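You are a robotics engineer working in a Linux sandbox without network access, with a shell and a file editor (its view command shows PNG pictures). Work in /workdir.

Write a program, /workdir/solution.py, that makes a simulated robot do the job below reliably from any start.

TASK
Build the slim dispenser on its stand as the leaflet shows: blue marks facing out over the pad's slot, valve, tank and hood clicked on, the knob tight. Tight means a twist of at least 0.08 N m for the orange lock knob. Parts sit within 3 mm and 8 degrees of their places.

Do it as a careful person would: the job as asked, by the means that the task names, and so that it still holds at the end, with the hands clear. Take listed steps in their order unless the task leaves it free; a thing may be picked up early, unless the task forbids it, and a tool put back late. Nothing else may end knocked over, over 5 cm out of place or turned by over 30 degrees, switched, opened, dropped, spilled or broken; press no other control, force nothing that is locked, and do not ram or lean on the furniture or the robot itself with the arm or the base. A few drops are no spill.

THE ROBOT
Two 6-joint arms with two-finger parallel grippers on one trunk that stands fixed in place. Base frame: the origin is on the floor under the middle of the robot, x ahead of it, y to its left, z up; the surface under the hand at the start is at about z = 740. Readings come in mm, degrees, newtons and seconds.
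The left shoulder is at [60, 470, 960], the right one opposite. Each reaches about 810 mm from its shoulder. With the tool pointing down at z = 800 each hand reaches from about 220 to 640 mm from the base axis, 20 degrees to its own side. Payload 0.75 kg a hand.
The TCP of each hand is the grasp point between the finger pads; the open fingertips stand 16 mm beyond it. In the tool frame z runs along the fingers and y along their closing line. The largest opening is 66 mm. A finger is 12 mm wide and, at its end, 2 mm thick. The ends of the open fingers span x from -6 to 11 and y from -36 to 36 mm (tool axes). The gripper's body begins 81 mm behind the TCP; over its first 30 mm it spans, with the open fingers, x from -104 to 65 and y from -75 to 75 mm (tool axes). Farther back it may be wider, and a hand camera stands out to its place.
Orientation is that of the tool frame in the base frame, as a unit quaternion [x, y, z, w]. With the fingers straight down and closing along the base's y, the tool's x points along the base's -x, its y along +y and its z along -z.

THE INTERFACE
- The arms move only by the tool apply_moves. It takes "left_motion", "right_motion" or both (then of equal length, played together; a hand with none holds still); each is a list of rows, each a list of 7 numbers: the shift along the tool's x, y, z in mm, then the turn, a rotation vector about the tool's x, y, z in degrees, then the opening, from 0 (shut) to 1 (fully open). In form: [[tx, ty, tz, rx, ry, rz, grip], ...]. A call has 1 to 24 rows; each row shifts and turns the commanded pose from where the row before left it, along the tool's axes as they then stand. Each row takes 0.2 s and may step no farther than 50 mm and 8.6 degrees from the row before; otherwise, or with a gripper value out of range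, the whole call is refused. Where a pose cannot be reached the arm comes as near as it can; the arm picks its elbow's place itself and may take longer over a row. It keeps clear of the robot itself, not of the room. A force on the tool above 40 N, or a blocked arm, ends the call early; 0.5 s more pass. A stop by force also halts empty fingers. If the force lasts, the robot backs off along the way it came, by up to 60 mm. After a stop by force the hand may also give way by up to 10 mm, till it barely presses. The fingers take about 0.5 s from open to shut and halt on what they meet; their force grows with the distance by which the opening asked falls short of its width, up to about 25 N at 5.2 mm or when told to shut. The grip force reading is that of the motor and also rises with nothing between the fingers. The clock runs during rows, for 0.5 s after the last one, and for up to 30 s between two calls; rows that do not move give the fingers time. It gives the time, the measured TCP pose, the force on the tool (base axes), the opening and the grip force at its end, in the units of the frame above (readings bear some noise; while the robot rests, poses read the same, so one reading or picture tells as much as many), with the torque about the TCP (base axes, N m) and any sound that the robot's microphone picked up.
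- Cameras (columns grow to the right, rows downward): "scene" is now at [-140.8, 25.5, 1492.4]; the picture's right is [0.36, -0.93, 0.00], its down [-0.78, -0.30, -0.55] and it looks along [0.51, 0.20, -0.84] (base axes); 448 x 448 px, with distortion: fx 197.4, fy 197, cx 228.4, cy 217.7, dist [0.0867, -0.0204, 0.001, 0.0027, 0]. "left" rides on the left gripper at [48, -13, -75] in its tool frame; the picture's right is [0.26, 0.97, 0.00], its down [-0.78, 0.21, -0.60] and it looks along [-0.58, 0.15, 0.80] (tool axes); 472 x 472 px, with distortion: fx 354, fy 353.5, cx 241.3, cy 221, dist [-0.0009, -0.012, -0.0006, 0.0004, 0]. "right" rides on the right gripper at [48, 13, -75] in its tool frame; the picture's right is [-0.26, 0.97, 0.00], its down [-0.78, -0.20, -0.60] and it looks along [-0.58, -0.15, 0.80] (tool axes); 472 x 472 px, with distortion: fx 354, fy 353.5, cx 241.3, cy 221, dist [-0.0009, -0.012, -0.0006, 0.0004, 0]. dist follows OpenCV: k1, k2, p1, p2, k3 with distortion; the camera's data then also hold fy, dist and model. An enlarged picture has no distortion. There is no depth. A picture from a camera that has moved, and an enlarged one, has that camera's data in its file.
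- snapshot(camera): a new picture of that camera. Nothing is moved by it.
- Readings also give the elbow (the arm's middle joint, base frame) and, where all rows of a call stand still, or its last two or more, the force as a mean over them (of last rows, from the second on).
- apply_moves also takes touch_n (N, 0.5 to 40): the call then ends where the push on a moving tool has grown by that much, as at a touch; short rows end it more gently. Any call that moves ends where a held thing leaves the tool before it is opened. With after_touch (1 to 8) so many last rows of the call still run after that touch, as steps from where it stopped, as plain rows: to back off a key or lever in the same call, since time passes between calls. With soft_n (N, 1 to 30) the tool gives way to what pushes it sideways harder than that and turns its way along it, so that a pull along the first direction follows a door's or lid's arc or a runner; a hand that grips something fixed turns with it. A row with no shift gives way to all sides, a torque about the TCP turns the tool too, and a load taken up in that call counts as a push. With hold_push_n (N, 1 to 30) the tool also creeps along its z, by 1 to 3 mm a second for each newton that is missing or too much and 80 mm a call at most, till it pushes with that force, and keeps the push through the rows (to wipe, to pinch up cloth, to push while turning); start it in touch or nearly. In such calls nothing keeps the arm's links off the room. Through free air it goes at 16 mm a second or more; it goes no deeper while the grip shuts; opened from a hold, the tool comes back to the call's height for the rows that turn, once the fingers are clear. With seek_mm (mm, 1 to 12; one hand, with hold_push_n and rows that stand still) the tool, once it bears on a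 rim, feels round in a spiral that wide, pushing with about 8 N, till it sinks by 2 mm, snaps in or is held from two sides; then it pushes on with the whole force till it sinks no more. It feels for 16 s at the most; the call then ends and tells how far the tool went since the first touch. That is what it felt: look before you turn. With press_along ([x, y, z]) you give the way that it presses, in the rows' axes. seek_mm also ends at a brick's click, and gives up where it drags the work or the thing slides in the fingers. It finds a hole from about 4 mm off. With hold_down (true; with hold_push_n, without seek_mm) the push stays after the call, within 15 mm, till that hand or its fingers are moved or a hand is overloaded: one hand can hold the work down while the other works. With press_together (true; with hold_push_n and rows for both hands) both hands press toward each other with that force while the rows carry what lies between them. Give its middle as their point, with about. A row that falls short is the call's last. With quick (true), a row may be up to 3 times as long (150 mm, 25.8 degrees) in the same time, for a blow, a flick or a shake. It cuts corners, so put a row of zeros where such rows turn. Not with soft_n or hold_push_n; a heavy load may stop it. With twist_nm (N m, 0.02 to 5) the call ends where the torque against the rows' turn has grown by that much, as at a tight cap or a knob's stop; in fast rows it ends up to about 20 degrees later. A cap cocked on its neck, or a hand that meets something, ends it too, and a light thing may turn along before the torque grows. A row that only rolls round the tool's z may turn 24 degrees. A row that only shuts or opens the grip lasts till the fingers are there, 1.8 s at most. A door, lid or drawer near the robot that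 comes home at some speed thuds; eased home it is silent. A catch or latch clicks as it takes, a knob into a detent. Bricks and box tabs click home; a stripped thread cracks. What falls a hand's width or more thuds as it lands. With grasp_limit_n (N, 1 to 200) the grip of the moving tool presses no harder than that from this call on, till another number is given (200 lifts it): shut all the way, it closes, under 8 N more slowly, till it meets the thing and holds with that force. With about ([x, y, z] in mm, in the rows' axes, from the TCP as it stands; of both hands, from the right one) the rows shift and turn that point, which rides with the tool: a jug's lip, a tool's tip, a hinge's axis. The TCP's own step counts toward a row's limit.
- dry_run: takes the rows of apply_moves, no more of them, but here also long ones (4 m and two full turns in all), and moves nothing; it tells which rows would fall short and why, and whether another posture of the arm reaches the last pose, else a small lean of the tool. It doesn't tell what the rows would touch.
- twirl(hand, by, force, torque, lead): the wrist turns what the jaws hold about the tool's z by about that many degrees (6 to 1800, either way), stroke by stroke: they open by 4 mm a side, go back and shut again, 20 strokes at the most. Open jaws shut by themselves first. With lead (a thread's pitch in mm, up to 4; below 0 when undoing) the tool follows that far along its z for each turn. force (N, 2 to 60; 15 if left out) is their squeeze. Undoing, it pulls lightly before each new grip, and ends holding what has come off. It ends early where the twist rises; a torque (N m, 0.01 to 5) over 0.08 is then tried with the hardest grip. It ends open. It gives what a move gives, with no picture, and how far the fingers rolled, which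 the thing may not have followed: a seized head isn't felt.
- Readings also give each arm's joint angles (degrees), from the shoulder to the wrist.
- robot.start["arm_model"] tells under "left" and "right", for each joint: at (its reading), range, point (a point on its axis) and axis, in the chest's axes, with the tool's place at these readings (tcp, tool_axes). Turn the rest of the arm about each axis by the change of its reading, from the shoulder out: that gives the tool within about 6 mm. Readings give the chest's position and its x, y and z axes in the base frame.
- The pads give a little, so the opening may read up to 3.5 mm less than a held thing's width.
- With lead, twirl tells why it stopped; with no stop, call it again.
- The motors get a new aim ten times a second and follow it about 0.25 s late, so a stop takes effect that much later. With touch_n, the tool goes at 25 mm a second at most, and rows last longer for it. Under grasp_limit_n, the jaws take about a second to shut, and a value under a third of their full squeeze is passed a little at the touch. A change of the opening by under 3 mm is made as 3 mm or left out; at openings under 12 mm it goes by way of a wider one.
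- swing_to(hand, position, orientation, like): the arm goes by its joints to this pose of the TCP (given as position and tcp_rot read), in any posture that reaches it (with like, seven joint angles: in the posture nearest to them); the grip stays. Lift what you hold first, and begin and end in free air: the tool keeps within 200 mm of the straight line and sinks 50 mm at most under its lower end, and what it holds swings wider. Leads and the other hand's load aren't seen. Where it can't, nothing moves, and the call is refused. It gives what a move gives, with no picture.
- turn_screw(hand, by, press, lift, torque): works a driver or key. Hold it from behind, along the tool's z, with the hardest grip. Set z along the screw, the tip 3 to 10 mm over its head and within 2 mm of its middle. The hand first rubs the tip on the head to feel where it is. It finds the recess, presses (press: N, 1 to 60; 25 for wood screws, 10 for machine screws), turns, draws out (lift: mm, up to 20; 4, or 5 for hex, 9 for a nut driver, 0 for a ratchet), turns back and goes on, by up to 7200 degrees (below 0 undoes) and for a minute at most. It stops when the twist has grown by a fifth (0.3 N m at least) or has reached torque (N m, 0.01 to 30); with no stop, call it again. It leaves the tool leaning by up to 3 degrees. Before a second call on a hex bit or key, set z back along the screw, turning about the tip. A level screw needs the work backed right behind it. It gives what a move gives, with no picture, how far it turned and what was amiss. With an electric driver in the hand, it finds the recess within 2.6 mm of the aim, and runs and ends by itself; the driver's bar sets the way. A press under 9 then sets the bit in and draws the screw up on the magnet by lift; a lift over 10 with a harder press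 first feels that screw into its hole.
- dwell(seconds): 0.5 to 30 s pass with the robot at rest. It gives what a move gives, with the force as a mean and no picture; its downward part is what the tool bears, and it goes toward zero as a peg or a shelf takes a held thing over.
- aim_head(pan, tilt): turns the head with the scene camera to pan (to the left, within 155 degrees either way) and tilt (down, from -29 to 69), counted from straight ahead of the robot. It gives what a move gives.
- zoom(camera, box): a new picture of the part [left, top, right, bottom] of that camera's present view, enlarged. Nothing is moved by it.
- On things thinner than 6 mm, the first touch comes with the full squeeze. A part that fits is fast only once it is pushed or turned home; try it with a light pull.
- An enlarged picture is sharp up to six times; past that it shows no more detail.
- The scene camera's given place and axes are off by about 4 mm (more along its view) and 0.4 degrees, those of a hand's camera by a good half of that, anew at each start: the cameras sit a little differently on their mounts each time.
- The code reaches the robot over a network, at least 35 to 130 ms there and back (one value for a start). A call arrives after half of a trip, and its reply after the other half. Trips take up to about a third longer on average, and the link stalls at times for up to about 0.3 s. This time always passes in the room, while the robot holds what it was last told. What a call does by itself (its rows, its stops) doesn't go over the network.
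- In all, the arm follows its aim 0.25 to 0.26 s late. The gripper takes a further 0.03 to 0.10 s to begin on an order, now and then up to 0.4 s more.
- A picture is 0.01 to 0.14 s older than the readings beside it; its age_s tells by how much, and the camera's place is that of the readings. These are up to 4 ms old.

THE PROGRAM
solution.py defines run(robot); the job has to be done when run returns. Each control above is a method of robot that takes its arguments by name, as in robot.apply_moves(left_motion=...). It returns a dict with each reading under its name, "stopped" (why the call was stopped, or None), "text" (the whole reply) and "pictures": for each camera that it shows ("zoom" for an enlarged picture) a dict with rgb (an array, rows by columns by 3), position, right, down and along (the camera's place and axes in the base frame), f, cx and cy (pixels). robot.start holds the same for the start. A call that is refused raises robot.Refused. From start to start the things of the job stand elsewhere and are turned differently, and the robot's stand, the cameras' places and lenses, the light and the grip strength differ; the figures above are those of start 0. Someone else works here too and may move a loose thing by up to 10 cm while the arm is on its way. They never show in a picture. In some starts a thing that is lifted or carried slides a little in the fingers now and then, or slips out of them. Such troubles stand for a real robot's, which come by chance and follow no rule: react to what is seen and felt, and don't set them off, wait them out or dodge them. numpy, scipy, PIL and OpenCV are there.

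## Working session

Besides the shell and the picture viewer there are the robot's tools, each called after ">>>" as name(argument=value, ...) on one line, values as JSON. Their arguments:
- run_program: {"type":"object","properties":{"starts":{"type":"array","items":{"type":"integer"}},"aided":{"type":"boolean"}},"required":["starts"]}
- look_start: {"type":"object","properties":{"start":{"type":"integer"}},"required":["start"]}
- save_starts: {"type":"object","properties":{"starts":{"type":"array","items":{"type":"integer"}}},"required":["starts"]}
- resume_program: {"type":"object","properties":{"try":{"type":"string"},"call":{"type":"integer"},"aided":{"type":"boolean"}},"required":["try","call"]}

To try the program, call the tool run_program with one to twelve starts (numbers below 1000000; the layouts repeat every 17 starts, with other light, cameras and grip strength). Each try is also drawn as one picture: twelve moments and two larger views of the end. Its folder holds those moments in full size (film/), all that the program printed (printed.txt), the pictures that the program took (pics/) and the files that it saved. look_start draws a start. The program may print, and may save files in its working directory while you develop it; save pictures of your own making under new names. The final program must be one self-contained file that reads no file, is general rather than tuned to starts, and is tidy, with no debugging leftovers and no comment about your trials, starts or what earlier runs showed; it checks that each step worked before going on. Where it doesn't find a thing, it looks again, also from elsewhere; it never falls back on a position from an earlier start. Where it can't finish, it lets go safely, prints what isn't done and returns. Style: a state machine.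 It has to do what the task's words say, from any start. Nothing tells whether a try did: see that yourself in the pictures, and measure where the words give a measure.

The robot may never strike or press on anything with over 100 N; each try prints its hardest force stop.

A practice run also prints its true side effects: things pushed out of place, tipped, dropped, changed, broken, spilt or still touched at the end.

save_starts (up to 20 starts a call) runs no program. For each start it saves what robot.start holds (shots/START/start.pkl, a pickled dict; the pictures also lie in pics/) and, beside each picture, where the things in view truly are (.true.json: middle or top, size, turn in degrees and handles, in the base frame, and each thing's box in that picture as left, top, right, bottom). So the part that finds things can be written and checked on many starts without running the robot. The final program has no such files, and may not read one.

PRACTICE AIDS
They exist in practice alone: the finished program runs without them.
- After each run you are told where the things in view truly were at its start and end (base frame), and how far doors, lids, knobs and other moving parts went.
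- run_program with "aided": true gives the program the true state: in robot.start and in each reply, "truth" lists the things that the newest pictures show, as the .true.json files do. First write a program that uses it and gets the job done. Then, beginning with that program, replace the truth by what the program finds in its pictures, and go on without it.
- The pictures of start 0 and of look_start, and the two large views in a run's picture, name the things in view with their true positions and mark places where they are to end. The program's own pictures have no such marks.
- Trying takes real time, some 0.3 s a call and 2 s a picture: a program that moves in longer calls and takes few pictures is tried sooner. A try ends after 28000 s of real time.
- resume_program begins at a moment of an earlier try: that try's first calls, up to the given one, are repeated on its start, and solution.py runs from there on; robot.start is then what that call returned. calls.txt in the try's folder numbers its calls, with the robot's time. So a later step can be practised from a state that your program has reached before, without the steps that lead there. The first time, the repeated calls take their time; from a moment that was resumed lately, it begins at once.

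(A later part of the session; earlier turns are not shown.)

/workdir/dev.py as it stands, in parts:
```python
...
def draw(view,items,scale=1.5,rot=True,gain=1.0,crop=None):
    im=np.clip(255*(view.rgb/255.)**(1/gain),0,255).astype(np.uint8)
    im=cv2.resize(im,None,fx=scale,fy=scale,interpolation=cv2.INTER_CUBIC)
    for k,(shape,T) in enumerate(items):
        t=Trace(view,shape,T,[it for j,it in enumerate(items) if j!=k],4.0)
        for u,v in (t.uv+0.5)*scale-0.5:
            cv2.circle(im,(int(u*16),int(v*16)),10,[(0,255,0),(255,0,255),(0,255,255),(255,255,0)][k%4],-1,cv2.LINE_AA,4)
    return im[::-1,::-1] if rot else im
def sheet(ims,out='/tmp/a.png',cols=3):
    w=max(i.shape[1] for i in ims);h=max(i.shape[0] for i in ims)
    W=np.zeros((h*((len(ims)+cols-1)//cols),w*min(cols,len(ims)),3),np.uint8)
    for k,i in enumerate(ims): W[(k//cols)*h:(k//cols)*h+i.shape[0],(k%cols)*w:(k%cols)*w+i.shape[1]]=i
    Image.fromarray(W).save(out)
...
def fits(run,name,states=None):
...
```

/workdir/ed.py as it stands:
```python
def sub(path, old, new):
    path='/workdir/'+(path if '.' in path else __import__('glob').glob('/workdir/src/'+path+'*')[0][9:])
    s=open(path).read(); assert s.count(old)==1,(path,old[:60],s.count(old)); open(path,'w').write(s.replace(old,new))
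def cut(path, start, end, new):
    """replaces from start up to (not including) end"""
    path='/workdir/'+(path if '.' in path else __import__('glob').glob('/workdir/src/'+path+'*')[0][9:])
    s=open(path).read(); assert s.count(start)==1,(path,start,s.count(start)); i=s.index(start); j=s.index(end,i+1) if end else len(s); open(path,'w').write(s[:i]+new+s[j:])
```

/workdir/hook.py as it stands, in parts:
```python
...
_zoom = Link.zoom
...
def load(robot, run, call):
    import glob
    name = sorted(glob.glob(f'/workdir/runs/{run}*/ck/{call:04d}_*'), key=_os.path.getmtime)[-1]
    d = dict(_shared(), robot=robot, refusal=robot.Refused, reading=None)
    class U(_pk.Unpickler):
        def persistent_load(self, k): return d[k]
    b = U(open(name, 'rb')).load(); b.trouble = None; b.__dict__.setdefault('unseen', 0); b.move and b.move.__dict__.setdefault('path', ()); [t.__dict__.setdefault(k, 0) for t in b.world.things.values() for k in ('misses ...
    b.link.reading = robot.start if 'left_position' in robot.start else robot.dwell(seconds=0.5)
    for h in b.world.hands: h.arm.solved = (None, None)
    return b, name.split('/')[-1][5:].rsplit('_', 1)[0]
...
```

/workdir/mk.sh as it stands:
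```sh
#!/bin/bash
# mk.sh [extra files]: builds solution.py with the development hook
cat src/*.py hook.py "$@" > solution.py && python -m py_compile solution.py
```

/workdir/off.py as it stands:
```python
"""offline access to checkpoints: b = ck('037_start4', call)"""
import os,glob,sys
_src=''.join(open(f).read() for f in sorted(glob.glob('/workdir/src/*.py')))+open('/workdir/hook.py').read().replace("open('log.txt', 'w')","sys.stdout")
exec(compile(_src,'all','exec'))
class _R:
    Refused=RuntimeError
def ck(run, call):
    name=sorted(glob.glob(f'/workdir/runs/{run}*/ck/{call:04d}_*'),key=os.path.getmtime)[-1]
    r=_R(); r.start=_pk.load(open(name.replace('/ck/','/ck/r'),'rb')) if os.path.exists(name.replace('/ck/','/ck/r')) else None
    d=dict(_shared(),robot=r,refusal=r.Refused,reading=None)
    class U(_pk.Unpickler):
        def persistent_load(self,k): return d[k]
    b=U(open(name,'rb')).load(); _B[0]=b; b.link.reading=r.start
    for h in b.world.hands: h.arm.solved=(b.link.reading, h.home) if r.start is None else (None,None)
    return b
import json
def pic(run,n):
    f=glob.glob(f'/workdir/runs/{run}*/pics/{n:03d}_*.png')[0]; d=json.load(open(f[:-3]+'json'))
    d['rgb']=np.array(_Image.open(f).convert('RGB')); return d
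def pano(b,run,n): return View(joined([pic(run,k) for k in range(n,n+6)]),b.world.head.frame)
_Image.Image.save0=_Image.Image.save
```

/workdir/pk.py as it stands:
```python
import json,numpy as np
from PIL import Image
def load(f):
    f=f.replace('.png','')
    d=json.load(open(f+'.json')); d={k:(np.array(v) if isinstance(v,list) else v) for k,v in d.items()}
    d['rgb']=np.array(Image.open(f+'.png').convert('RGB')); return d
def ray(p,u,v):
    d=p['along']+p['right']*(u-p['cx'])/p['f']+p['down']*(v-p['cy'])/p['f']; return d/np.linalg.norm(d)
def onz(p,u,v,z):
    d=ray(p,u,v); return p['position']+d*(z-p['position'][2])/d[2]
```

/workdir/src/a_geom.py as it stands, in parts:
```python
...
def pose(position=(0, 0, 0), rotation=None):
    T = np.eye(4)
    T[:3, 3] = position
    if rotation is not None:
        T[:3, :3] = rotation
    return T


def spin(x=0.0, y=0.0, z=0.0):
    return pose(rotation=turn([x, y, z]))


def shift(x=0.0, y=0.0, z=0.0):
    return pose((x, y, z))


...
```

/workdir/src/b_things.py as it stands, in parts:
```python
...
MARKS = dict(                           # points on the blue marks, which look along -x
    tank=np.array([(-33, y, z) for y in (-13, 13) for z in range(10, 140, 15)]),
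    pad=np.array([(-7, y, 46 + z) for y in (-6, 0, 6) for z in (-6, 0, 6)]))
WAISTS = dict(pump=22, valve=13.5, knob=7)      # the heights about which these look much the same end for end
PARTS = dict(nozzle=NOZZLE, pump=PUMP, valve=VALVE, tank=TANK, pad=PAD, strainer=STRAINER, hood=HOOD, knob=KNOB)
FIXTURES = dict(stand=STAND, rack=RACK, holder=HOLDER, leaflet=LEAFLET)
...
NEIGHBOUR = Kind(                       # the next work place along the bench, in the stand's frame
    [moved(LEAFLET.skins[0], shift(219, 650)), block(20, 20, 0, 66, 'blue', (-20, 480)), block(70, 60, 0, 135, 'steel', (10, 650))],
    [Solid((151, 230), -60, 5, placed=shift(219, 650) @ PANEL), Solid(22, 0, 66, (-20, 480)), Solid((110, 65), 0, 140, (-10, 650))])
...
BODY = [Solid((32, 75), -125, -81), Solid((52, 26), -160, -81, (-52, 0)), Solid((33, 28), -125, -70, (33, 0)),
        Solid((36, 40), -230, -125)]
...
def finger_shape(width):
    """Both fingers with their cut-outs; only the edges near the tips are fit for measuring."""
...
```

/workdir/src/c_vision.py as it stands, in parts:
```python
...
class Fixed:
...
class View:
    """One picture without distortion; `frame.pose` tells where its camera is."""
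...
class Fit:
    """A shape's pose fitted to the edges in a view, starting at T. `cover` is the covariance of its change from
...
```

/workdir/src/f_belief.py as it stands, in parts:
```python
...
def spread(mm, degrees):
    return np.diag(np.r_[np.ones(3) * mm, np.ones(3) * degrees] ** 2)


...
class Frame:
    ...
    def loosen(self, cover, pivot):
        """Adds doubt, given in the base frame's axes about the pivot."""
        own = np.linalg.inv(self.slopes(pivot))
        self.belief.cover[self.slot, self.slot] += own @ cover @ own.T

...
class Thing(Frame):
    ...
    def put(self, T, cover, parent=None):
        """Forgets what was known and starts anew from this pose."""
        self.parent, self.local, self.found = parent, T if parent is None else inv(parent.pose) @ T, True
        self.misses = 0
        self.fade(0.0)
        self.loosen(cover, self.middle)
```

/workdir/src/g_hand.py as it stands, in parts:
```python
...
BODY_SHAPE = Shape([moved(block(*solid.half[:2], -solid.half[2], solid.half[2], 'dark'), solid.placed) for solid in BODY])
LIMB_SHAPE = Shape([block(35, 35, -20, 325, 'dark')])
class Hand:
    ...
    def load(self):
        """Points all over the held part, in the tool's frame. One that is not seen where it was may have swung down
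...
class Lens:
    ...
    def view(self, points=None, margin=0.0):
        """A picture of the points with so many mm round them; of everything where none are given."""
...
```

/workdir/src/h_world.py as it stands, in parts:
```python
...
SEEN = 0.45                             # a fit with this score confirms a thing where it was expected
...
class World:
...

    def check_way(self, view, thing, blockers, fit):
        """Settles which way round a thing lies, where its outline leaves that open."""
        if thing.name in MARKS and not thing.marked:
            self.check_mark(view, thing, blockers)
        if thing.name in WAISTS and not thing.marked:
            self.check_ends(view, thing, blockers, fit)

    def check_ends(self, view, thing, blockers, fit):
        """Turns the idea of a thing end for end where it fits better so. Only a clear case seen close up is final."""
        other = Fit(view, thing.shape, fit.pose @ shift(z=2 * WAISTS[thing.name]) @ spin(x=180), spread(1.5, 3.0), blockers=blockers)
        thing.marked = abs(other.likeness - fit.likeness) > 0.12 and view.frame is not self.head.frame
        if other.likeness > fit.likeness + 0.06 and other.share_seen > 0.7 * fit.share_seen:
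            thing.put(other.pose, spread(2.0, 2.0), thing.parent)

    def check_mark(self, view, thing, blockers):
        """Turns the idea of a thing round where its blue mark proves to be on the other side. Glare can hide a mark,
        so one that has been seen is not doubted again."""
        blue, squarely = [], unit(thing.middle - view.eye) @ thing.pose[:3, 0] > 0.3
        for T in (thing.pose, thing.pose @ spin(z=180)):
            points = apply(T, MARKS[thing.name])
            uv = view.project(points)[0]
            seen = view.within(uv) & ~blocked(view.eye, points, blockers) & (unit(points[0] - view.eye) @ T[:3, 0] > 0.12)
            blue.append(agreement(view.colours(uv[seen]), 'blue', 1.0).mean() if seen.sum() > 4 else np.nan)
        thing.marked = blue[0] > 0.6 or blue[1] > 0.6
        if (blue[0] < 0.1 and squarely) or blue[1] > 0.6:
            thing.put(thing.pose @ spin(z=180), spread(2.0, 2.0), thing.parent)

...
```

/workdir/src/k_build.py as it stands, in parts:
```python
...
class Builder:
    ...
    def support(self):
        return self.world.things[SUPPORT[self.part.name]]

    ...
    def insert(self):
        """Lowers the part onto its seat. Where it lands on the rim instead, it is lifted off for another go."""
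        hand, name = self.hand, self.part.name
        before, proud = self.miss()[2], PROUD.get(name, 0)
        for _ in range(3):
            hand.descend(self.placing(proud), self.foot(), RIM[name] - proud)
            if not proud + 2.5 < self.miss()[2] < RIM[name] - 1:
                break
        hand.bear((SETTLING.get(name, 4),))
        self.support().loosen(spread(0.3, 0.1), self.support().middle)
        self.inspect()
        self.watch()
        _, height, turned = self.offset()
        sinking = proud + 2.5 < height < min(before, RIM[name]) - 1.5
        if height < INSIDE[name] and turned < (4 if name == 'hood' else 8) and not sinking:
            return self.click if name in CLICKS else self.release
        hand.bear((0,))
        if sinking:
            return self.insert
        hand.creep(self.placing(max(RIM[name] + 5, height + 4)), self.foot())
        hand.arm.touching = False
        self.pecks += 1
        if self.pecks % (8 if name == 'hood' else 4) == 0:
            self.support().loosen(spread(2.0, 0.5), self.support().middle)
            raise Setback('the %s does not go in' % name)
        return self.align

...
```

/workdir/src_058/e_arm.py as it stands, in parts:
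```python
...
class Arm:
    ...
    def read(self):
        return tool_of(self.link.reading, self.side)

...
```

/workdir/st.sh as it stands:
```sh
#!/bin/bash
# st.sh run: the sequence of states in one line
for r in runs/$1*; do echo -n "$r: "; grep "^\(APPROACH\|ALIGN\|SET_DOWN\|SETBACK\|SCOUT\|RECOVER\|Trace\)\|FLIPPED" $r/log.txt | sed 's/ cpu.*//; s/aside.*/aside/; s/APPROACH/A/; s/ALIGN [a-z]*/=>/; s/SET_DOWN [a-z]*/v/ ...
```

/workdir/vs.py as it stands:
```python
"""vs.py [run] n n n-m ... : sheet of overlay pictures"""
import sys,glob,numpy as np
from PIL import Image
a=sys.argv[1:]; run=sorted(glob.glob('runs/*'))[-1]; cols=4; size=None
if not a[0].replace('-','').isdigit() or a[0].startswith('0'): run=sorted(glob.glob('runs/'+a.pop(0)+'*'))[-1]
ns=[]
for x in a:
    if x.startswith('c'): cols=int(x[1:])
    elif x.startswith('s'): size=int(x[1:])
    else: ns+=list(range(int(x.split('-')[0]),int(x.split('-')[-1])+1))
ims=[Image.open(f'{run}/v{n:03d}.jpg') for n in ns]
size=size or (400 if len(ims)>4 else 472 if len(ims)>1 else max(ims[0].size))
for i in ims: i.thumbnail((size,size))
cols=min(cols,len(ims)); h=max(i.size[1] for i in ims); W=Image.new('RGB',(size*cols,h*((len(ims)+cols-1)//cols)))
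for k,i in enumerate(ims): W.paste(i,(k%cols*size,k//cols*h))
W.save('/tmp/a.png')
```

```bash
cd /workdir; cat > t45.py <<'E'
from off import *
import pickle
SH={n:k.shape for n,k in dict(FIXTURES,**PARTS,neighbour=NEIGHBOUR).items()}; SH.update(BODY=BODY_SHAPE,LIMB=LIMB_SHAPE)
res={}
for d in sorted(glob.glob('runs/058*'))[int(sys.argv[1])::2]:
    zs=sorted(glob.glob(d+'/pics/*_zoom.png'),key=lambda f:int(f.split('/')[-1].split('_')[0]))
    recs=[r for r in pickle.load(open(d+'/fits.pkl','rb')) if r['name'] in WAISTS and r['like']>SEEN]
    cnt={}
    for r in recs:
        cnt[r['name']]=cnt.get(r['name'],0)+1
        if cnt[r['name']]>14 and cnt[r['name']]%5 or r['z']>=len(zs): continue
        f=zs[r['z']]; p=json.load(open(f[:-3]+'json')); p['rgb']=np.array(_Image.open(f).convert('RGB'))
        v=View(p,Fixed(r['camera'])); bl=[(SH[n] if n in SH else finger_shape(n),T) for n,T in r['blockers']]; sh=SH[r['name']]
        fit=Fit(v,sh,r['T'],spread(1.5,2.0),blockers=bl)
        if fit.likeness<SEEN: continue
        o=Fit(v,sh,fit.pose@shift(z=2*WAISTS[r['name']])@spin(x=180),spread(1.5,3.0),blockers=bl)
        res.setdefault((d[-2:],r['name']),[]).append((round(fit.likeness-o.likeness,2),r['n'],r['state'],round(fit.share_seen,2),round(o.share_seen,2)))
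for k,v in res.items(): print(k,len(v),'first',[float(x[0]) for x in v[:4]],'flips',[(float(x[0]),)+x[1:3] for x in v if x[0]<-0.03][:4])
E
python t45.py 0 > /tmp/o0.txt & python t45.py 1 > /tmp/o1.txt; wait; cat /tmp/o0.txt /tmp/o1.txt
```

```text
Traceback (most recent call last):
  File "/workdir/t45.py", line 12, in <module>
    f=zs[r['z']]; p=json.load(open(f[:-3]+'json')); p['rgb']=np.array(_Image.open(f).convert('RGB'))
                                                                      ^^^^^^
NameError: name '_Image' is not defined
Traceback (most recent call last):
  File "/workdir/t45.py", line 12, in <module>
    f=zs[r['z']]; p=json.load(open(f[:-3]+'json')); p['rgb']=np.array(_Image.open(f).convert('RGB'))
                                                                      ^^^^^^
NameError: name '_Image' is not defined
```

```bash
cd /workdir; sed -i 's/^import pickle/import pickle; from PIL import Image as _Image/' t45.py
python t45.py 0 > /tmp/o0.txt & python t45.py 1 > /tmp/o1.txt; wait; cat /tmp/o0.txt /tmp/o1.txt
```

```text
('57', 'pump') 20 first [0.25, 0.24, 0.27, 0.26] flips []
('57', 'valve') 16 first [0.26, 0.34, 0.34, 0.31] flips []
('57', 'knob') 21 first [0.17, 0.17, 0.2, 0.2] flips []
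('59', 'valve') 17 first [0.52, 0.27, 0.43, 0.34] flips []
('59', 'pump') 20 first [0.26, 0.18, 0.22, 0.27] flips []
('61', 'pump') 18 first [0.24, 0.26, 0.26, 0.25] flips []
('61', 'valve') 16 first [0.31, 0.32, 0.35, 0.36] flips []
('61', 'knob') 22 first [0.19, 0.19, 0.52, 0.52] flips []
('63', 'pump') 18 first [0.26, 0.28, 0.3, 0.27] flips []
('63', 'valve') 16 first [0.24, 0.31, 0.42, 0.33] flips []
('65', 'pump') 18 first [0.24, 0.25, 0.3, 0.3] flips []
('65', 'valve') 16 first [0.32, 0.42, 0.33, 0.31] flips []
('65', 'knob') 23 first [0.18, 0.2, 0.19, 0.48] flips []
('67', 'pump') 18 first [0.23, 0.27, 0.29, 0.27] flips []
('67', 'valve') 16 first [0.29, 0.3, 0.3, 0.31] flips []
('67', 'knob') 24 first [0.19, 0.51, 0.51, 0.48] flips []
('58', 'pump') 19 first [0.24, 0.24, 0.26, 0.25] flips []
('58', 'valve') 16 first [0.29, 0.28, 0.27, 0.29] flips []
('58', 'knob') 21 first [0.23, 0.22, 0.21, 0.2] flips []
('60', 'pump') 19 first [0.24, 0.26, 0.27, 0.23] flips []
('60', 'valve') 17 first [0.33, 0.33, 0.44, 0.52] flips []
('62', 'pump') 18 first [0.21, 0.25, 0.26, 0.27] flips []
('62', 'valve') 16 first [0.27, 0.33, 0.34, 0.36] flips []
('62', 'knob') 81 first [0.18, 0.49, 0.49, 0.47] flips [(-0.12, 222, 'carry'), (-0.13, 223, 'align'), (-0.27, 228, 'align'), (-0.27, 233, 'insert')]
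('64', 'pump') 18 first [0.23, 0.26, 0.26, 0.27] flips []
('64', 'valve') 16 first [0.3, 0.31, 0.35, 0.35] flips []
('64', 'knob') 21 first [0.17, 0.48, 0.47, 0.47] flips []
('66', 'pump') 18 first [0.26, 0.25, 0.31, 0.29] flips []
('66', 'valve') 16 first [0.36, 0.35, 0.35, 0.57] flips []
('66', 'knob') 22 first [0.18, 0.18, 0.48, 0.45] flips []
('68', 'pump') 18 first [0.22, 0.23, 0.26, 0.26] flips []
('68', 'valve') 16 first [0.34, 0.44, 0.36, 0.36] flips []
('68', 'knob') 21 first [0.18, 0.15, 0.16, 0.15] flips []
```

```bash
cd /workdir; sed -i "s/b.__dict__.setdefault('unseen', 0);/b.__dict__.setdefault('unseen', 0); b.__dict__.setdefault('vain', 0);/" hook.py; ./st.sh 058_start62 2>/dev/null | tail -5 | cut -c1-600; grep -n -E "^(SURVEY|PLAN|APPROACH|RECOVER|SETBACK|CARRY|SCOUT)" runs/058_start62/log.txt | tail -32 | head -20; ls runs/058_start62/ck | grep -v ^r | grep knob | head -20; cat x7.py
```

```text
runs/058_start62: A nozzle R 24 25 0.0;=> R 24.3 25 0.0;A pump R 28 25 0.0;=> R 28.1 25 0.0;A valve R 22 25 0.0;=> R 22.0 26 0.0;A tank R 59 35 3.1;=> R 59.6 34 0.6;A pad R 46 55 1.8;=> R 46.3 53 1.6;A strainer R 40.6 25 0.0;=> R 40.6 24 0.0;A hood L 56 15 4.3 aside;v L 56.2 14 4.2 aside;A hood R 56 35 0.1;=> R 56.2 35 0.1;=> R 56.2 35 0.1;=> R 56.2 35 0.1;=> R 56.2 35 0.1;=> R 56.2 35 0.1;A knob L 26.6 45 0.7;SETBACK the knob slipped out;RECOVER;A knob L 26.6 45 0.8;=> L 27.0 45 0.6;=> L 27.0 45 0.6;=> L 27.0 45 0.6;=> L 27.0 45 0.6;SETBACK the knob does not go in;RECOVER;=> L 27.0 45 0.6;=> 
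943:SURVEY cpu114 #556
956:PLAN cpu116 #563
957:APPROACH knob left 26.6 45 0.8 seat cpu116 #563
976:CARRY cpu117 #577
1143:SETBACK the knob does not go in
1144:RECOVER cpu128 #654
1150:CARRY cpu128 #657
1344:SETBACK the knob does not go in
1345:RECOVER cpu140 #751
1351:CARRY cpu140 #754
1518:SETBACK the knob does not go in
1519:RECOVER cpu151 #830
1525:CARRY cpu151 #833
1692:SETBACK the knob does not go in
1693:RECOVER cpu164 #909
1699:CARRY cpu164 #912
1865:SETBACK the knob does not go in
1866:RECOVER cpu176 #992
1872:CARRY cpu176 #995
2054:SETBACK the knob does not go in
0531_survey_knob.pkl
0539_approach_knob.pkl
0539_plan_knob.pkl
0555_carry_knob.pkl
0556_recover_knob.pkl
0556_survey_knob.pkl
0563_approach_knob.pkl
0563_plan_knob.pkl
0577_carry_knob.pkl
0581_align_knob.pkl
0592_insert_knob.pkl
0603_align_knob.pkl
0612_insert_knob.pkl
0621_align_knob.pkl
0628_insert_knob.pkl
0637_align_knob.pkl
0645_insert_knob.pkl
0654_recover_knob.pkl
0657_carry_knob.pkl
0661_align_knob.pkl
RESUME=('058_start63',212)
def main(b):
    w=b.world; hand=b.hand; part=b.part; b.now='test'
    b.move=Planner(w,part).first_move()
    r=w.route(hand,hand.posture(b.placing(LIFT))); last=hand.q
    for q,n in zip(r[:2],(2,4)):
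        for s in np.linspace(0,1,n+1)[1:]:
            if n==4 and s>0.3: break
            hand.swing([last+s*(q-last)]); w.look(hand.lens,[part]); print(tru(b,('body',)), hand.width, hand.arm.reading('finger_force'))
        last=q
    for k in range(3):
        b.link.call('dwell',seconds=5); w.look(hand.lens,[part]); print(tru(b,('body',)))
```

```bash
cd /workdir; echo "RESUME=('058_start62',556)" > x7.py; ./mk.sh x7.py; ls runs/058_start62/ck | grep -v ^r | grep 0556
```

```text
0556_recover_knob.pkl
0556_survey_knob.pkl
```

>>> resume_program(try="058_start62", call=556, aided=true)

```text
start 62: the program ran to its end; ended at 1247 s after 787 calls; force stops 0; side effects: none; picture: runs/060_start62/film.png
truly, at the start (base frame, mm): white nozzle middle [545.0, -143.0, 760.0], turned 88.0 degrees; blue pump middle [375.0, -250.0, 784.0], turned -90.0 degrees; grey push pad middle [485.0, -205.0, 775.0], turned -90.0 degrees; yellow strainer middle [405.0, -155.0, 758.0], turned -65.0 degrees; red valve middle [375.0, -300.0, 776.0], turned -90.0 degrees; dispenser tank body middle [341.0, 50.0, 768.0], turned -78.0 degrees; tank hood middle [573.0, 224.0, 757.0], turned 52.0 degrees; orange lock knob middle [477.0, 91.0, 747.0], turned -106.0 degrees; dispenser leaflet middle [689.0, -60.0, 873.0], turned -90.0 degrees; blue cartridge middle [450.0, 420.0, 772.0], turned -90.0 degrees
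truly, at the end (base frame, mm): 
truly, parts that move: light switch rocker turns from -7 (shut) to 7 (open) degrees: 7 at the start, 7 to 7 on the way, 7 at the end
Not fitted: knob; the knob does not go in.
snaps 5 pops 2 unheard 0 twists [] strokes 0 0
SETBACKS | insert:the knob does not go in | insert:the knob does not go in | insert:the knob does not go in | insert:the knob does not go in | insert:the knob does not go in | insert:the knob does not go in | insert:the knob does not go in | insert:the knob does not go in | insert:the knob does not go in
```

```bash
cd /workdir; grep -v "^  t" runs/060_start62/log.txt | head -50 | cut -c1-200; python vs.py 060_start62 1-8 c4 s400
```

```text
RESUMED survey
SURVEY cpu1 #556
   TRUE  valve(470, -60, 832, 0) body(470, -60, 852, 0) hood(470, -60, 935, 0) knob(475, 141, 747, 180, 72)
      1 True hood s=0.85 p=1.00 v=1.00 d=[ 0.8  0.3  0.4 -0.5 -0.  -0.5]  seat[0.3 0.1 0.3] [-0.1 -0.  -0.2]
      1 None strainer  seat[-0.  0. -0.] [ 0. -0. -0.]
      1 True pad s=0.96 p=0.98 v=0.77 d=[ 0.   0.6 -0.   0.  -0.1  0. ]  seat[ 0.   0.3 -0. ] [-0. -0.  0.]
      1 True tank s=0.83 p=0.87 v=0.45 d=[-0.2  0.2 -0.4  0.1  0.3 -0.4]  seat[-0.2  0.3  0.1] [0.1 0.4 0.2]
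      1 None valve  seat[0. 0. 0.] [ 0.  0. -0.]
      1 None pump  seat[ 0.4  0.2 -0.1] [-0.1 -0.2 -0. ]
      1 None nozzle  seat[ 0.5  0.3 -0.5] [-0.3 -0.1  0. ]
      stock pad 0.77 0.96
      stock hood 1.0 0.85
      seek knob True (0.79, array([475.8, 143.6, 747. ]), array([-0., -0.,  1.]))
PLAN cpu2 #563
APPROACH knob left 26.6 45 0.8 seat cpu2 #563
      2 True knob s=0.64 p=1.00 v=1.00 d=[-1.7  1.6  1.6  1.6 -0.2 -2.7]  at[474.6 143.7 747.2]
GRASP cpu3 #566
      3 True knob s=0.69 p=1.00 v=1.00 d=[-0.2 -0.5 -0.6  2.  -0.5 -0.7]  at[474.4 143.3 747.2]
      4 True knob s=0.69 p=1.00 v=1.00 d=[ 0.1 -0.1 -0.4  1.7 -0.2 -0.4]  at[474.4 143.  747.2]
      5 True knob s=0.69 p=0.99 v=1.00 d=[-0.3 -0.5 -0.6  1.2 -0.4  0.3]  at[474.3 142.9 747.2]
   TRUE  knob(474, 141, 747, 180, 71)
      6 True knob s=0.69 p=0.94 v=0.94 d=[-0.3  0.1 -0.   1.4 -0.3 -0.4]  at[474.  142.9 747.2] inhand[-0.8  0.   0.2] [ 0.8  2.2 -0. ]
LIFT cpu4 #575
   TRUE  knob(474, 141, 776, 180, 71)
      7 True knob s=0.68 p=0.96 v=0.94 d=[-0.  -0.  -0.   0.2 -0.1  0.5]  at[474.  143.  776.3] inhand[-0.8  0.   0.3] [ 0.6  2.4 -0.2]
CARRY cpu4 #577
   TRUE  knob(469, -61, 987, 178, 137)
      8 True knob s=0.73 p=0.97 v=0.95 d=[-0.2  0.2 -0.1  0.1  0.2  0.5]  seat[ 1.1  0.6 39.5] [ 1.4 -0.1 60. ] inhand[ 0.2  0.  -0.1] [-0.2  0.2 -0.3]
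   TRUE  knob(470, -61, 986, 178, 137)
      9 True hood s=0.78 p=1.00 v=0.50 d=[ 1.8  1.4  2.3 -0.6 -0.3  0.3]  seat[ 0.3 -0.1  0.3] [-0.2 -0.  -0.1]
      9 True knob s=0.68 p=0.97 v=0.94 d=[ 0.  -0.1 -0.1 -0.1  0.1 -0.1]  seat[-0.5 -1.2 37.2] [ 1.9 -0.  59.7] inhand[ 0.2 -0.  -0.1] [-0.1  0.2 -0.3]
      9 None stand 
ALIGN knob left 27.3 46 0.6 seat cpu6 #582
   TRUE  knob(470, -61, 987, 178, 137)
      10 True hood s=0.79 p=1.00 v=0.49 d=[-0.2 -0.1 -0.4  0.   0.1  0. ]  seat[ 0.3 -0.1  0.3] [-0.2 -0.  -0.1]
      10 True knob s=0.69 p=0.97 v=0.95 d=[-0.1  0.1  0.  -0.   0.1 -0.1]  seat[ 0.1 -1.6 37.5] [ 1.9 -0.  59.6] inhand[ 0.3 -0.  -0.1] [-0.   0.2 -0.2]
      10 None stand 
   TRUE  knob(470, -62, 987, 178, 137)
      11 True hood s=0.67 p=1.00 v=1.00 d=[-1.4  1.3  1.5  0.  -0.   0.5]  seat[ 0.3 -0.1  0.4] [-0.3 -0.  -0.1]
      11 True knob s=0.56 p=0.96 v=0.71 d=[ 0.4  0.  -0.9 -0.2 -0.5 -0. ]  seat[ 0.5 -1.9 37. ] [ 1.7 -0.2 59.7] inhand[0.2 0.  0.2] [-0.1  0.2 -0.2]
      11 None stand 
   TRUE  knob(469, -61, 972, 177, 137)
      12 True hood s=0.75 p=1.00 v=0.61 d=[ 0.8 -0.6 -0.4 -0.2  0.3  0.1]  seat[ 0.3 -0.1  0.4] [-0.3 -0.  -0.1]
      12 True knob s=0.73 p=0.96 v=0.95 d=[-0.2  0.1  0.1 -0.  -0.  -0.3]  seat[-1.  -1.6 22.4] [-0.1 -0.2 59.2] inhand[0.1 0.  0.4] [ 0.1  0.1 -0.1]
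      12 None stand 
      13 True hood s=0.66 p=1.00 v=1.00 d=[ 0.7  0.   0.2  0.   0.  -0.1]  seat[ 0.3 -0.1  0.4] [-0.3 -0.  -0.1]
      13 True knob s=0.57 p=1.00 v=0.74 d=[ 0.2 -0.2 -0.5 -0.1 -0.4 -0.1]  seat[-0.9 -1.7 22.2] [-0.1 -0.3 59.3] inhand[0.1 0.  0.4] [ 0.   0.1 -0.1]
      13 None stand 
   TRUE  knob(471, -59, 970, 177, 137)
      14 True hood s=0.73 p=1.00 v=0.61 d=[ 0.5 -0.3 -0.7 -0.1  0.1 -0. ]  seat[ 0.3 -0.1  0.4] [-0.3 -0.  -0.1]
```

View /tmp/a.png

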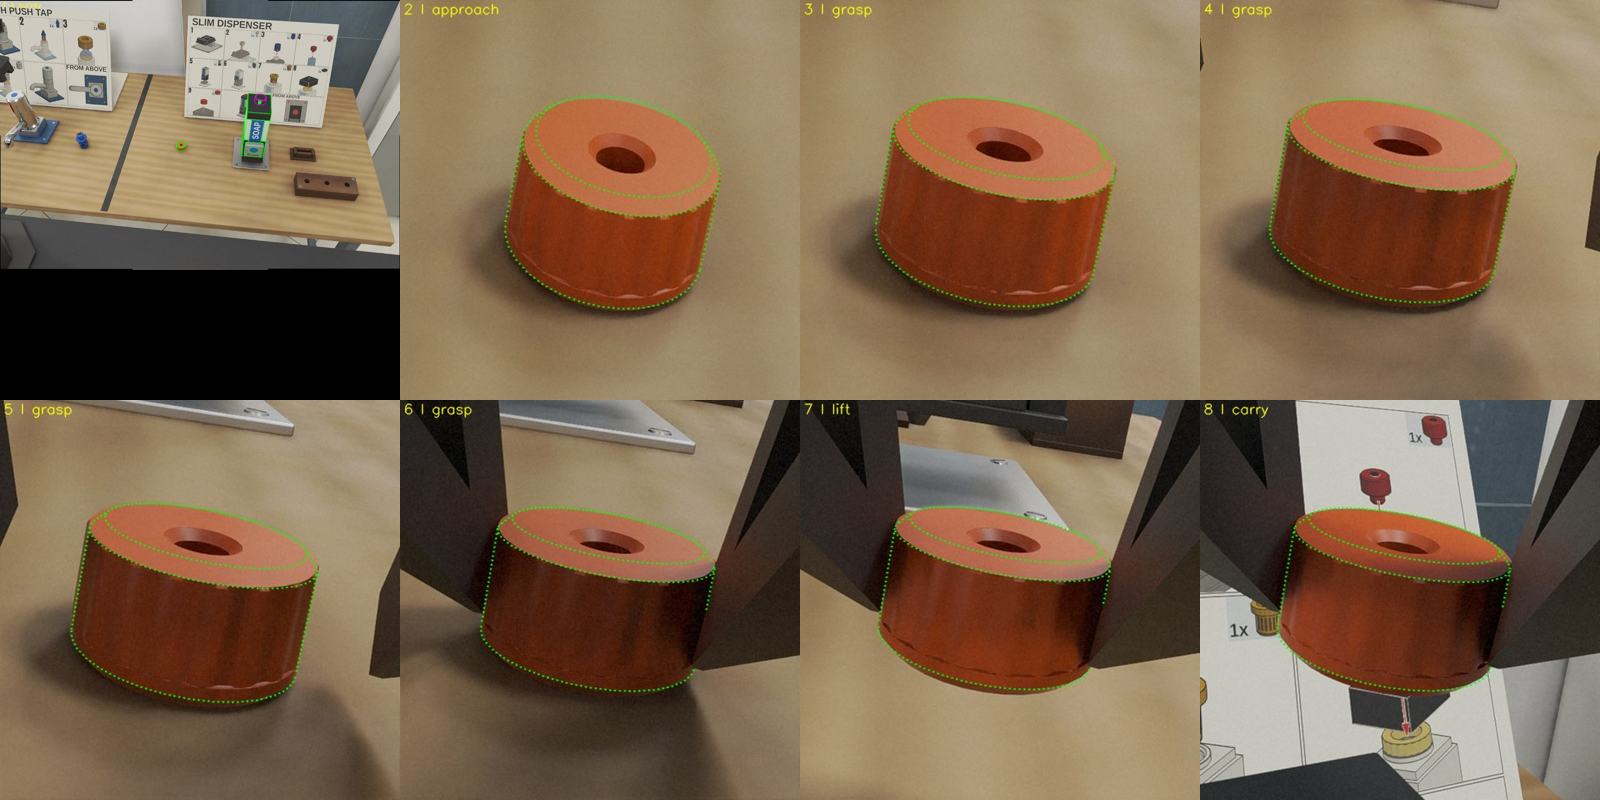

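```bash
cd /workdir; cat > t46.py <<'E'
from dev import *
import pickle
SH={n:k.shape for n,k in dict(FIXTURES,**PARTS,neighbour=NEIGHBOUR).items()}; SH.update(BODY=BODY_SHAPE,LIMB=LIMB_SHAPE)
d='runs/060_start62'; ims=[]
zs=sorted(glob.glob(d+'/pics/*_zoom.png'),key=lambda f:int(f.split('/')[-1].split('_')[0]))
for r in [r for r in pickle.load(open(d+'/fits.pkl','rb')) if r['name']=='knob'][:7:2]:
    f=zs[r['z']]; p=json.load(open(f[:-3]+'json')); p['rgb']=np.array(Image.open(f).convert('RGB'))
    v=View(p,Fixed(r['camera'])); bl=[(SH[n] if n in SH else finger_shape(n),T) for n,T in r['blockers']]; sh=SH[r['name']]
    fit=Fit(v,sh,r['T'],spread(1.5,2.0),blockers=bl)
    o=Fit(v,sh,fit.pose@shift(z=14)@spin(x=180),spread(1.5,3.0),blockers=bl)
    print(r['like'],fit.likeness,o.likeness,o.edges,o.paint)
    ims.append(draw(v,[(sh,o.pose)],1.6))
sheet(ims,cols=2)
E
python t46.py
```

```text
0.6396127244625404 0.6881936794304943 0.4951794795017313 0.4951794795017313 1.0
0.6910357825453822 0.6949988418937629 0.4634151465246131 0.4634151465246131 1.0
0.6853966446801256 0.6859838119578289 0.453861120645324 0.453861120645324 0.9749313
0.731613194574855 0.7315250173228705 0.5089214613656803 0.5089214613656803 0.9570997
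```

View /tmp/a.png

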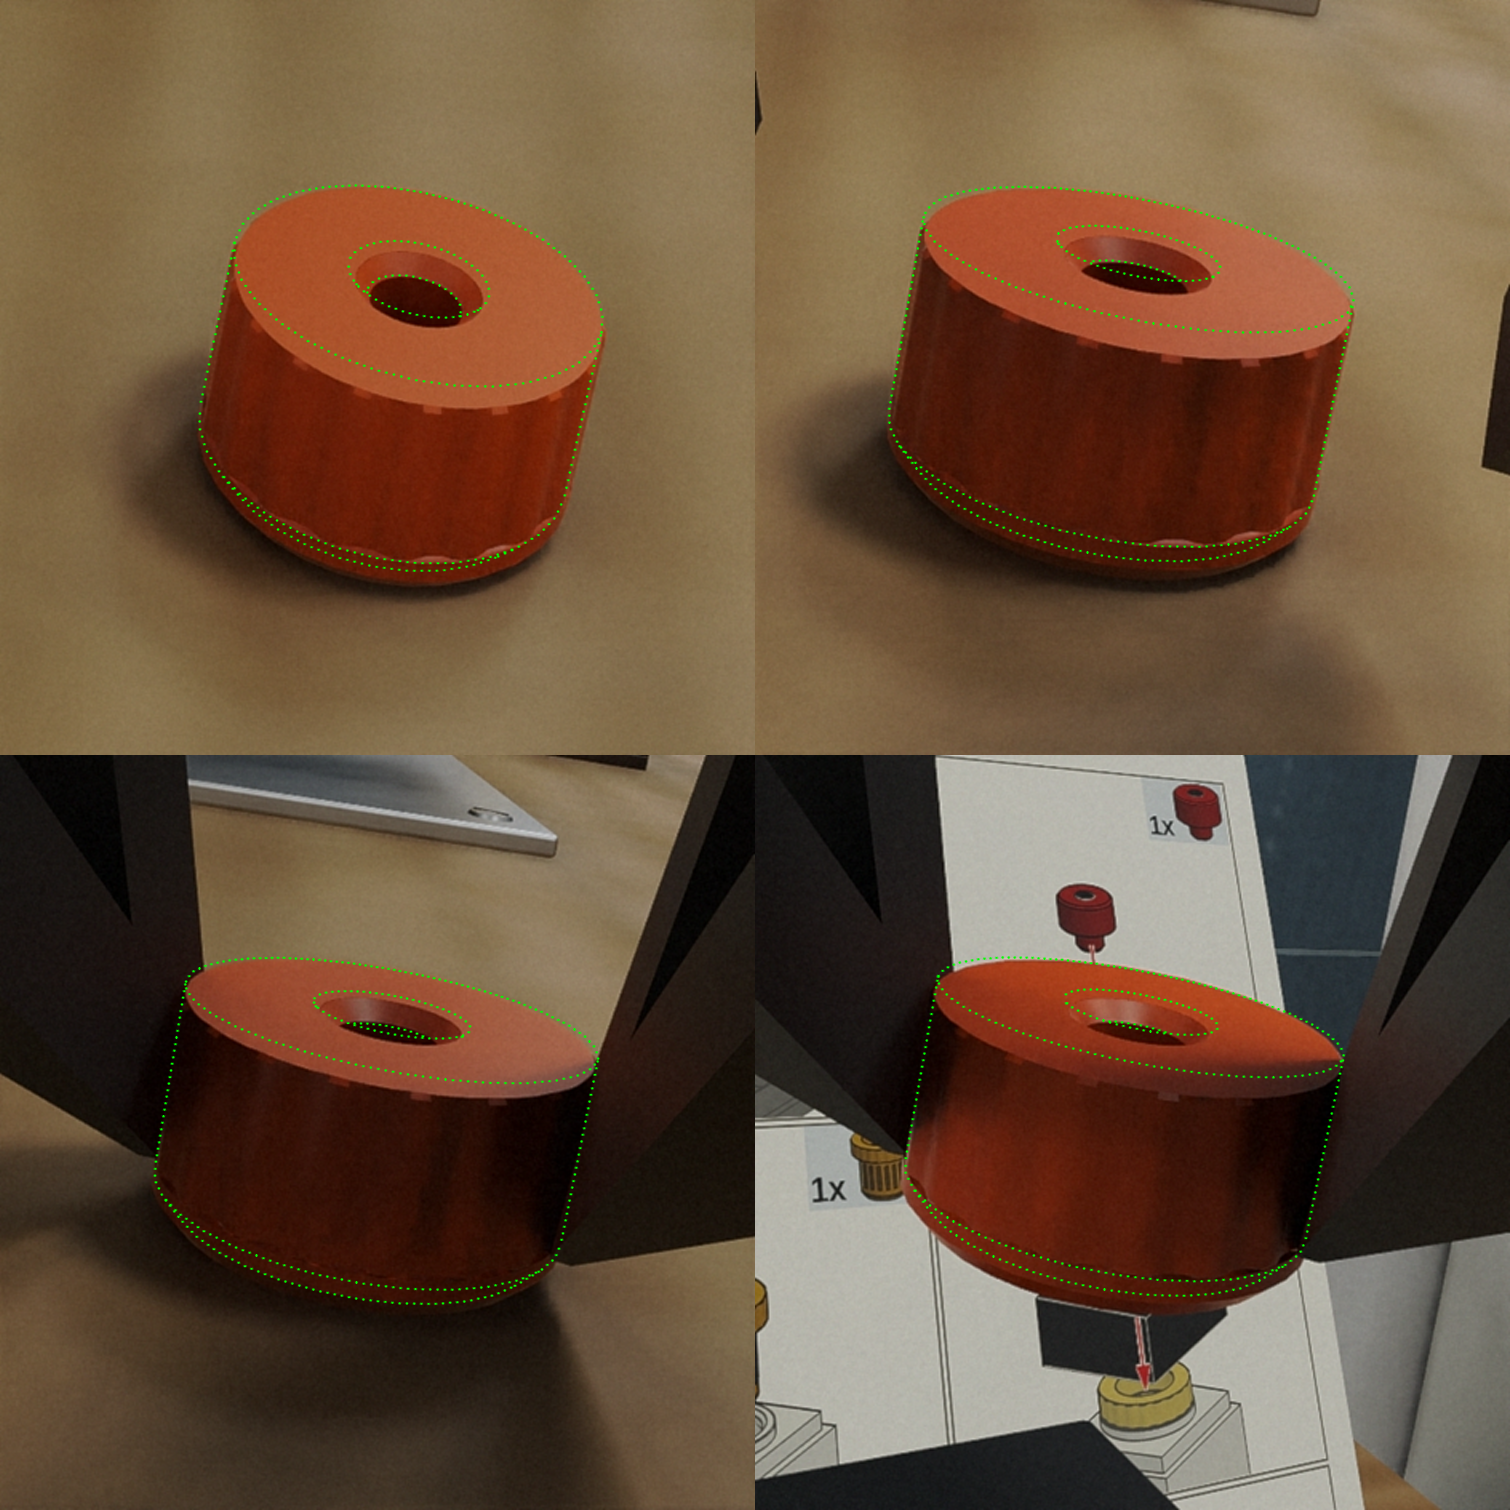

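```bash
cd /workdir; cat > /tmp/e.py <<'E'
import sys; sys.path.insert(0,'/workdir')
from ed import *
sub('h','''        other = Fit(view, thing.shape, fit.pose @ shift(z=2 * WAISTS[thing.name]) @ spin(x=180), spread(1.5, 3.0), blockers=blockers)
''','''        starts = [fit.pose @ shift(z=2 * WAISTS[thing.name] + mm) @ spin(x=180) for mm in (-1.5, 0, 1.5)]
        other = max((Fit(view, thing.shape, T, spread(1.5, 3.0), blockers=blockers, reaches=(14, 10, 6, 4, 2, 2)) for T in starts), key=merit)
''')
sub('k','''            self.support().loosen(spread(2.0, 0.5), self.support().middle)
''','''            self.support().loosen(spread(2.0, 0.5), self.support().middle)
            self.part.marked = False
''')
E
python /tmp/e.py
python - <<'E'
s=open('/workdir/t45.py').read()
s=s.replace("o=Fit(v,sh,fit.pose@shift(z=2*WAISTS[r['name']])@spin(x=180),spread(1.5,3.0),blockers=bl)","o=max((Fit(v,sh,fit.pose@shift(z=2*WAISTS[r['name']]+mm)@spin(x=180),spread(1.5,3.0),blockers=bl,reaches=(14,10,6,4,2,2)) for mm in (-1.5,0,1.5)),key=merit)")
s=s.replace("sorted(glob.glob('runs/058*'))","sorted(glob.glob('runs/058*')+['runs/060_start62'])").replace("cnt[r['name']]>14 and cnt[r['name']]%5","cnt[r['name']]>8 and cnt[r['name']]%7").replace("d[-2:]","d[5:]")
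s=s.replace("'flips',","'min',float(min(x[0] for x in v)),'flips',")
open('/workdir/t45.py','w').write(s)
E
python t45.py 0 > /tmp/o0.txt & python t45.py 1 > /tmp/o1.txt; wait; cat /tmp/o0.txt /tmp/o1.txt | cut -c1-220
```

```text
('058_start57', 'pump') 13 first [0.24, 0.23, 0.28, 0.26] min 0.02 flips []
('058_start57', 'valve') 10 first [0.27, 0.34, 0.34, 0.31] min 0.18 flips []
('058_start57', 'knob') 13 first [0.16, 0.16, 0.2, 0.21] min 0.15 flips []
('058_start59', 'valve') 10 first [0.5, 0.27, 0.36, 0.34] min 0.27 flips []
('058_start59', 'pump') 12 first [0.21, 0.18, 0.22, 0.27] min 0.08 flips []
('058_start61', 'pump') 11 first [0.23, 0.25, 0.24, 0.22] min 0.06 flips []
('058_start61', 'valve') 10 first [0.31, 0.32, 0.35, 0.36] min 0.11 flips []
('058_start61', 'knob') 14 first [0.19, 0.19, 0.21, 0.24] min 0.12 flips []
('058_start63', 'pump') 11 first [0.24, 0.27, 0.28, 0.27] min 0.04 flips []
('058_start63', 'valve') 10 first [0.23, 0.31, 0.26, 0.17] min 0.17 flips []
('058_start65', 'pump') 11 first [0.22, 0.25, 0.28, 0.27] min 0.15 flips []
('058_start65', 'valve') 10 first [0.32, 0.38, 0.33, 0.31] min 0.16 flips []
('058_start65', 'knob') 14 first [0.17, 0.2, 0.19, 0.20000000298023224] min 0.16 flips []
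('058_start67', 'pump') 11 first [0.22, 0.27, 0.27, 0.25] min 0.07 flips []
('058_start67', 'valve') 10 first [0.27, 0.31, 0.3, 0.31] min 0.15 flips []
('058_start67', 'knob') 15 first [0.19, 0.19, 0.22, 0.21] min 0.15 flips []
('060_start62', 'knob') 57 first [-0.04, -0.09, -0.09, -0.11] min -0.33 flips [(-0.04, 2, 'approach'), (-0.09, 3, 'grasp'), (-0.09, 4, 'grasp'), (-0.11, 5, 'grasp')]
('058_start58', 'pump') 12 first [0.24, 0.24, 0.26, 0.22] min 0.05 flips []
('058_start58', 'valve') 10 first [0.28, 0.27, 0.27, 0.3] min 0.17 flips []
('058_start58', 'knob') 13 first [0.24, 0.22, 0.21, 0.2] min 0.15 flips []
('058_start60', 'pump') 12 first [0.23, 0.23, 0.27, 0.23] min 0.11 flips []
('058_start60', 'valve') 10 first [0.33, 0.33, 0.32, 0.35] min 0.27 flips []
('058_start62', 'pump') 11 first [0.21, 0.23, 0.22, 0.25] min 0.03 flips []
('058_start62', 'valve') 10 first [0.27, 0.33, 0.34, 0.35] min 0.27 flips []
('058_start62', 'knob') 56 first [0.19, 0.21, 0.23, 0.23] min -0.31 flips [(-0.04, 215, 'approach'), (-0.1, 216, 'grasp'), (-0.12, 222, 'carry'), (-0.05, 229, 'align')]
('058_start64', 'pump') 11 first [0.23, 0.24, 0.26, 0.24] min 0.07 flips []
('058_start64', 'valve') 10 first [0.3, 0.3, 0.34, 0.35] min 0.11 flips []
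('058_start64', 'knob') 14 first [0.17, 0.2, 0.24, 0.26] min 0.17 flips []
('058_start66', 'pump') 11 first [0.24, 0.21, 0.28, 0.28] min 0.1 flips []
('058_start66', 'valve') 10 first [0.36, 0.35, 0.35, 0.36] min 0.18 flips []
('058_start66', 'knob') 14 first [0.17, 0.18, 0.2, 0.19] min 0.14 flips []
('058_start68', 'pump') 11 first [0.22, 0.22, 0.25, 0.25] min 0.12 flips []
('058_start68', 'valve') 10 first [0.34, 0.43, 0.35, 0.33] min 0.2 flips []
('058_start68', 'knob') 13 first [0.18, 0.15, 0.16, 0.15] min 0.13 flips []
```

```bash
cd /workdir; grep -n "marked" src/*.py; sed -n '/^class Thing/,$p' src/f_belief.py
```

```text
src/f_belief.py:123:        self.marked = False             # whether it has been seen which way round it lies
src/h_world.py:93:        if thing.name in MARKS and not thing.marked:
src/h_world.py:95:        if thing.name in WAISTS and not thing.marked:
src/h_world.py:102:        thing.marked = abs(other.likeness - fit.likeness) > 0.12 and view.frame is not self.head.frame
src/h_world.py:115:        thing.marked = blue[0] > 0.6 or blue[1] > 0.6
src/h_world.py:168:        thing.marked = False
src/k_build.py:259:        if part.name in MARKS and not part.marked:
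src/k_build.py:328:            self.part.marked = False
class Thing(Frame):
    def __init__(self, belief, name, kind):
        super().__init__(belief, np.eye(4), None, np.zeros((6, 6)))
        self.name, self.kind, self.shape, self.found = name, kind, kind.shape, False
        self.misses = 0                 # the number of views in a row that should have shown it and did not
        self.scores = {}                # how well it last fitted in each camera
        self.marked = False             # whether it has been seen which way round it lies

    @property
    def middle(self):
        return apply(self.pose, self.shape.middle)

    @property
    def corners(self):
        low, high = self.shape.low, self.shape.high
        return apply(self.pose, [(x, y, z) for x in (low[0], high[0]) for y in (low[1], high[1]) for z in (low[2], high[2])])

    def put(self, T, cover, parent=None):
        """Forgets what was known and starts anew from this pose."""
        self.parent, self.local, self.found = parent, T if parent is None else inv(parent.pose) @ T, True
        self.misses = 0
        self.fade(0.0)
        self.loosen(cover, self.middle)
```

```bash
cd /workdir; cat > /tmp/e.py <<'E'
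import sys; sys.path.insert(0,'/workdir')
from ed import *
sub('f',"self.marked = False             # whether it has been seen which way round it lies","self.sure = 0.0                 # how clearly it has been seen which way round it lies; 1 settles that")
cut('h','    def check_way(','    def check_mark(','''    def check_way(self, view, thing, blockers, fit):
        """Settles which way round a thing lies, where its outline leaves that open."""
        if thing.sure < 1 and thing.name in MARKS:
            self.check_mark(view, thing, blockers)
        if thing.sure < 1 and thing.name in WAISTS and view.frame is not self.head.frame:
            self.check_ends(view, thing, blockers, fit)

    def check_ends(self, view, thing, blockers, fit):
        """Turns the idea of a thing end for end where, over all close views so far, it fits better so."""
        starts = [fit.pose @ shift(z=2 * WAISTS[thing.name] + mm) @ spin(x=180) for mm in (-1.5, 0, 1.5)]
        other = max((Fit(view, thing.shape, T, spread(1.5, 3.0), blockers=blockers, reaches=(14, 10, 6, 4, 2, 2)) for T in starts), key=merit)
        if min(other.share_seen, fit.share_seen) > 0.5:
            thing.sure += 3 * (fit.likeness - other.likeness)
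        if thing.sure < -0.1:
            thing.sure = -thing.sure
            thing.put(other.pose, spread(2.0, 2.0), thing.parent)

''')
sub('h',"thing.marked = blue[0] > 0.6 or blue[1] > 0.6","thing.sure = float(blue[0] > 0.6 or blue[1] > 0.6)")
sub('h',"thing.marked = False","thing.sure = 0.0")
sub('k',"and not part.marked:","and part.sure < 1:")
sub('k',"self.part.marked = False","self.part.sure = 0.0")
E
python /tmp/e.py; sed -i "s/for k in ('misses', 'marked')\];/for k in ('misses',)]; [t.__dict__.setdefault('sure', float(getattr(t, 'marked', 0))) for t in b.world.things.values()];/" hook.py; ./mk.sh x7.py
```

```text
(no output)
```

>>> resume_program(try="058_start62", call=556, aided=true)

```text
start 62: the program ran to its end; ended at 1125 s after 361 calls; force stops 0; side effects: sd knob on the floor; picture: runs/061_start62/film.png
truly, at the start (base frame, mm): white nozzle middle [545.0, -143.0, 760.0], turned 88.0 degrees; blue pump middle [375.0, -250.0, 784.0], turned -90.0 degrees; grey push pad middle [485.0, -205.0, 775.0], turned -90.0 degrees; yellow strainer middle [405.0, -155.0, 758.0], turned -65.0 degrees; red valve middle [375.0, -300.0, 776.0], turned -90.0 degrees; dispenser tank body middle [341.0, 50.0, 768.0], turned -78.0 degrees; tank hood middle [573.0, 224.0, 757.0], turned 52.0 degrees; orange lock knob middle [477.0, 91.0, 747.0], turned -106.0 degrees; dispenser leaflet middle [689.0, -60.0, 873.0], turned -90.0 degrees; blue cartridge middle [450.0, 420.0, 772.0], turned -90.0 degrees
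truly, at the end (base frame, mm): white nozzle middle [470.0, -59.0, 782.0], turned 104.0 degrees; grey push pad middle [429.0, -60.0, 807.0], turned -90.0 degrees; dispenser tank body middle [470.0, -60.0, 852.0], turned -90.0 degrees; tank hood middle [470.0, -60.0, 935.0], turned 90.0 degrees; orange lock knob middle [-1175.0, 45.0, 7.0], turned -29.0 degrees; chrome push cap middle [490.0, 590.0, 861.0], turned -90.0 degrees; blue cartridge middle [450.0, 420.0, 772.0], turned -90.0 degrees
truly, parts that move: light switch rocker turns from -7 (shut) to 7 (open) degrees: 7 at the start, 7 to 7 on the way, 7 at the end
Not fitted: knob; the knob is nowhere to be seen.
snaps 5 pops 2 unheard 0 twists [] strokes 0 0
SETBACKS | scout:the knob is nowhere to be seen | scout:the knob is nowhere to be seen | scout:the knob is nowhere to be seen | scout:the knob is nowhere to be seen | scout:the knob is nowhere to be seen | scout:the knob is nowhere to be seen | scout:the knob is nowhere to be seen | scout:the knob is nowhere to be seen | scout:the knob is nowhere to be seen
```

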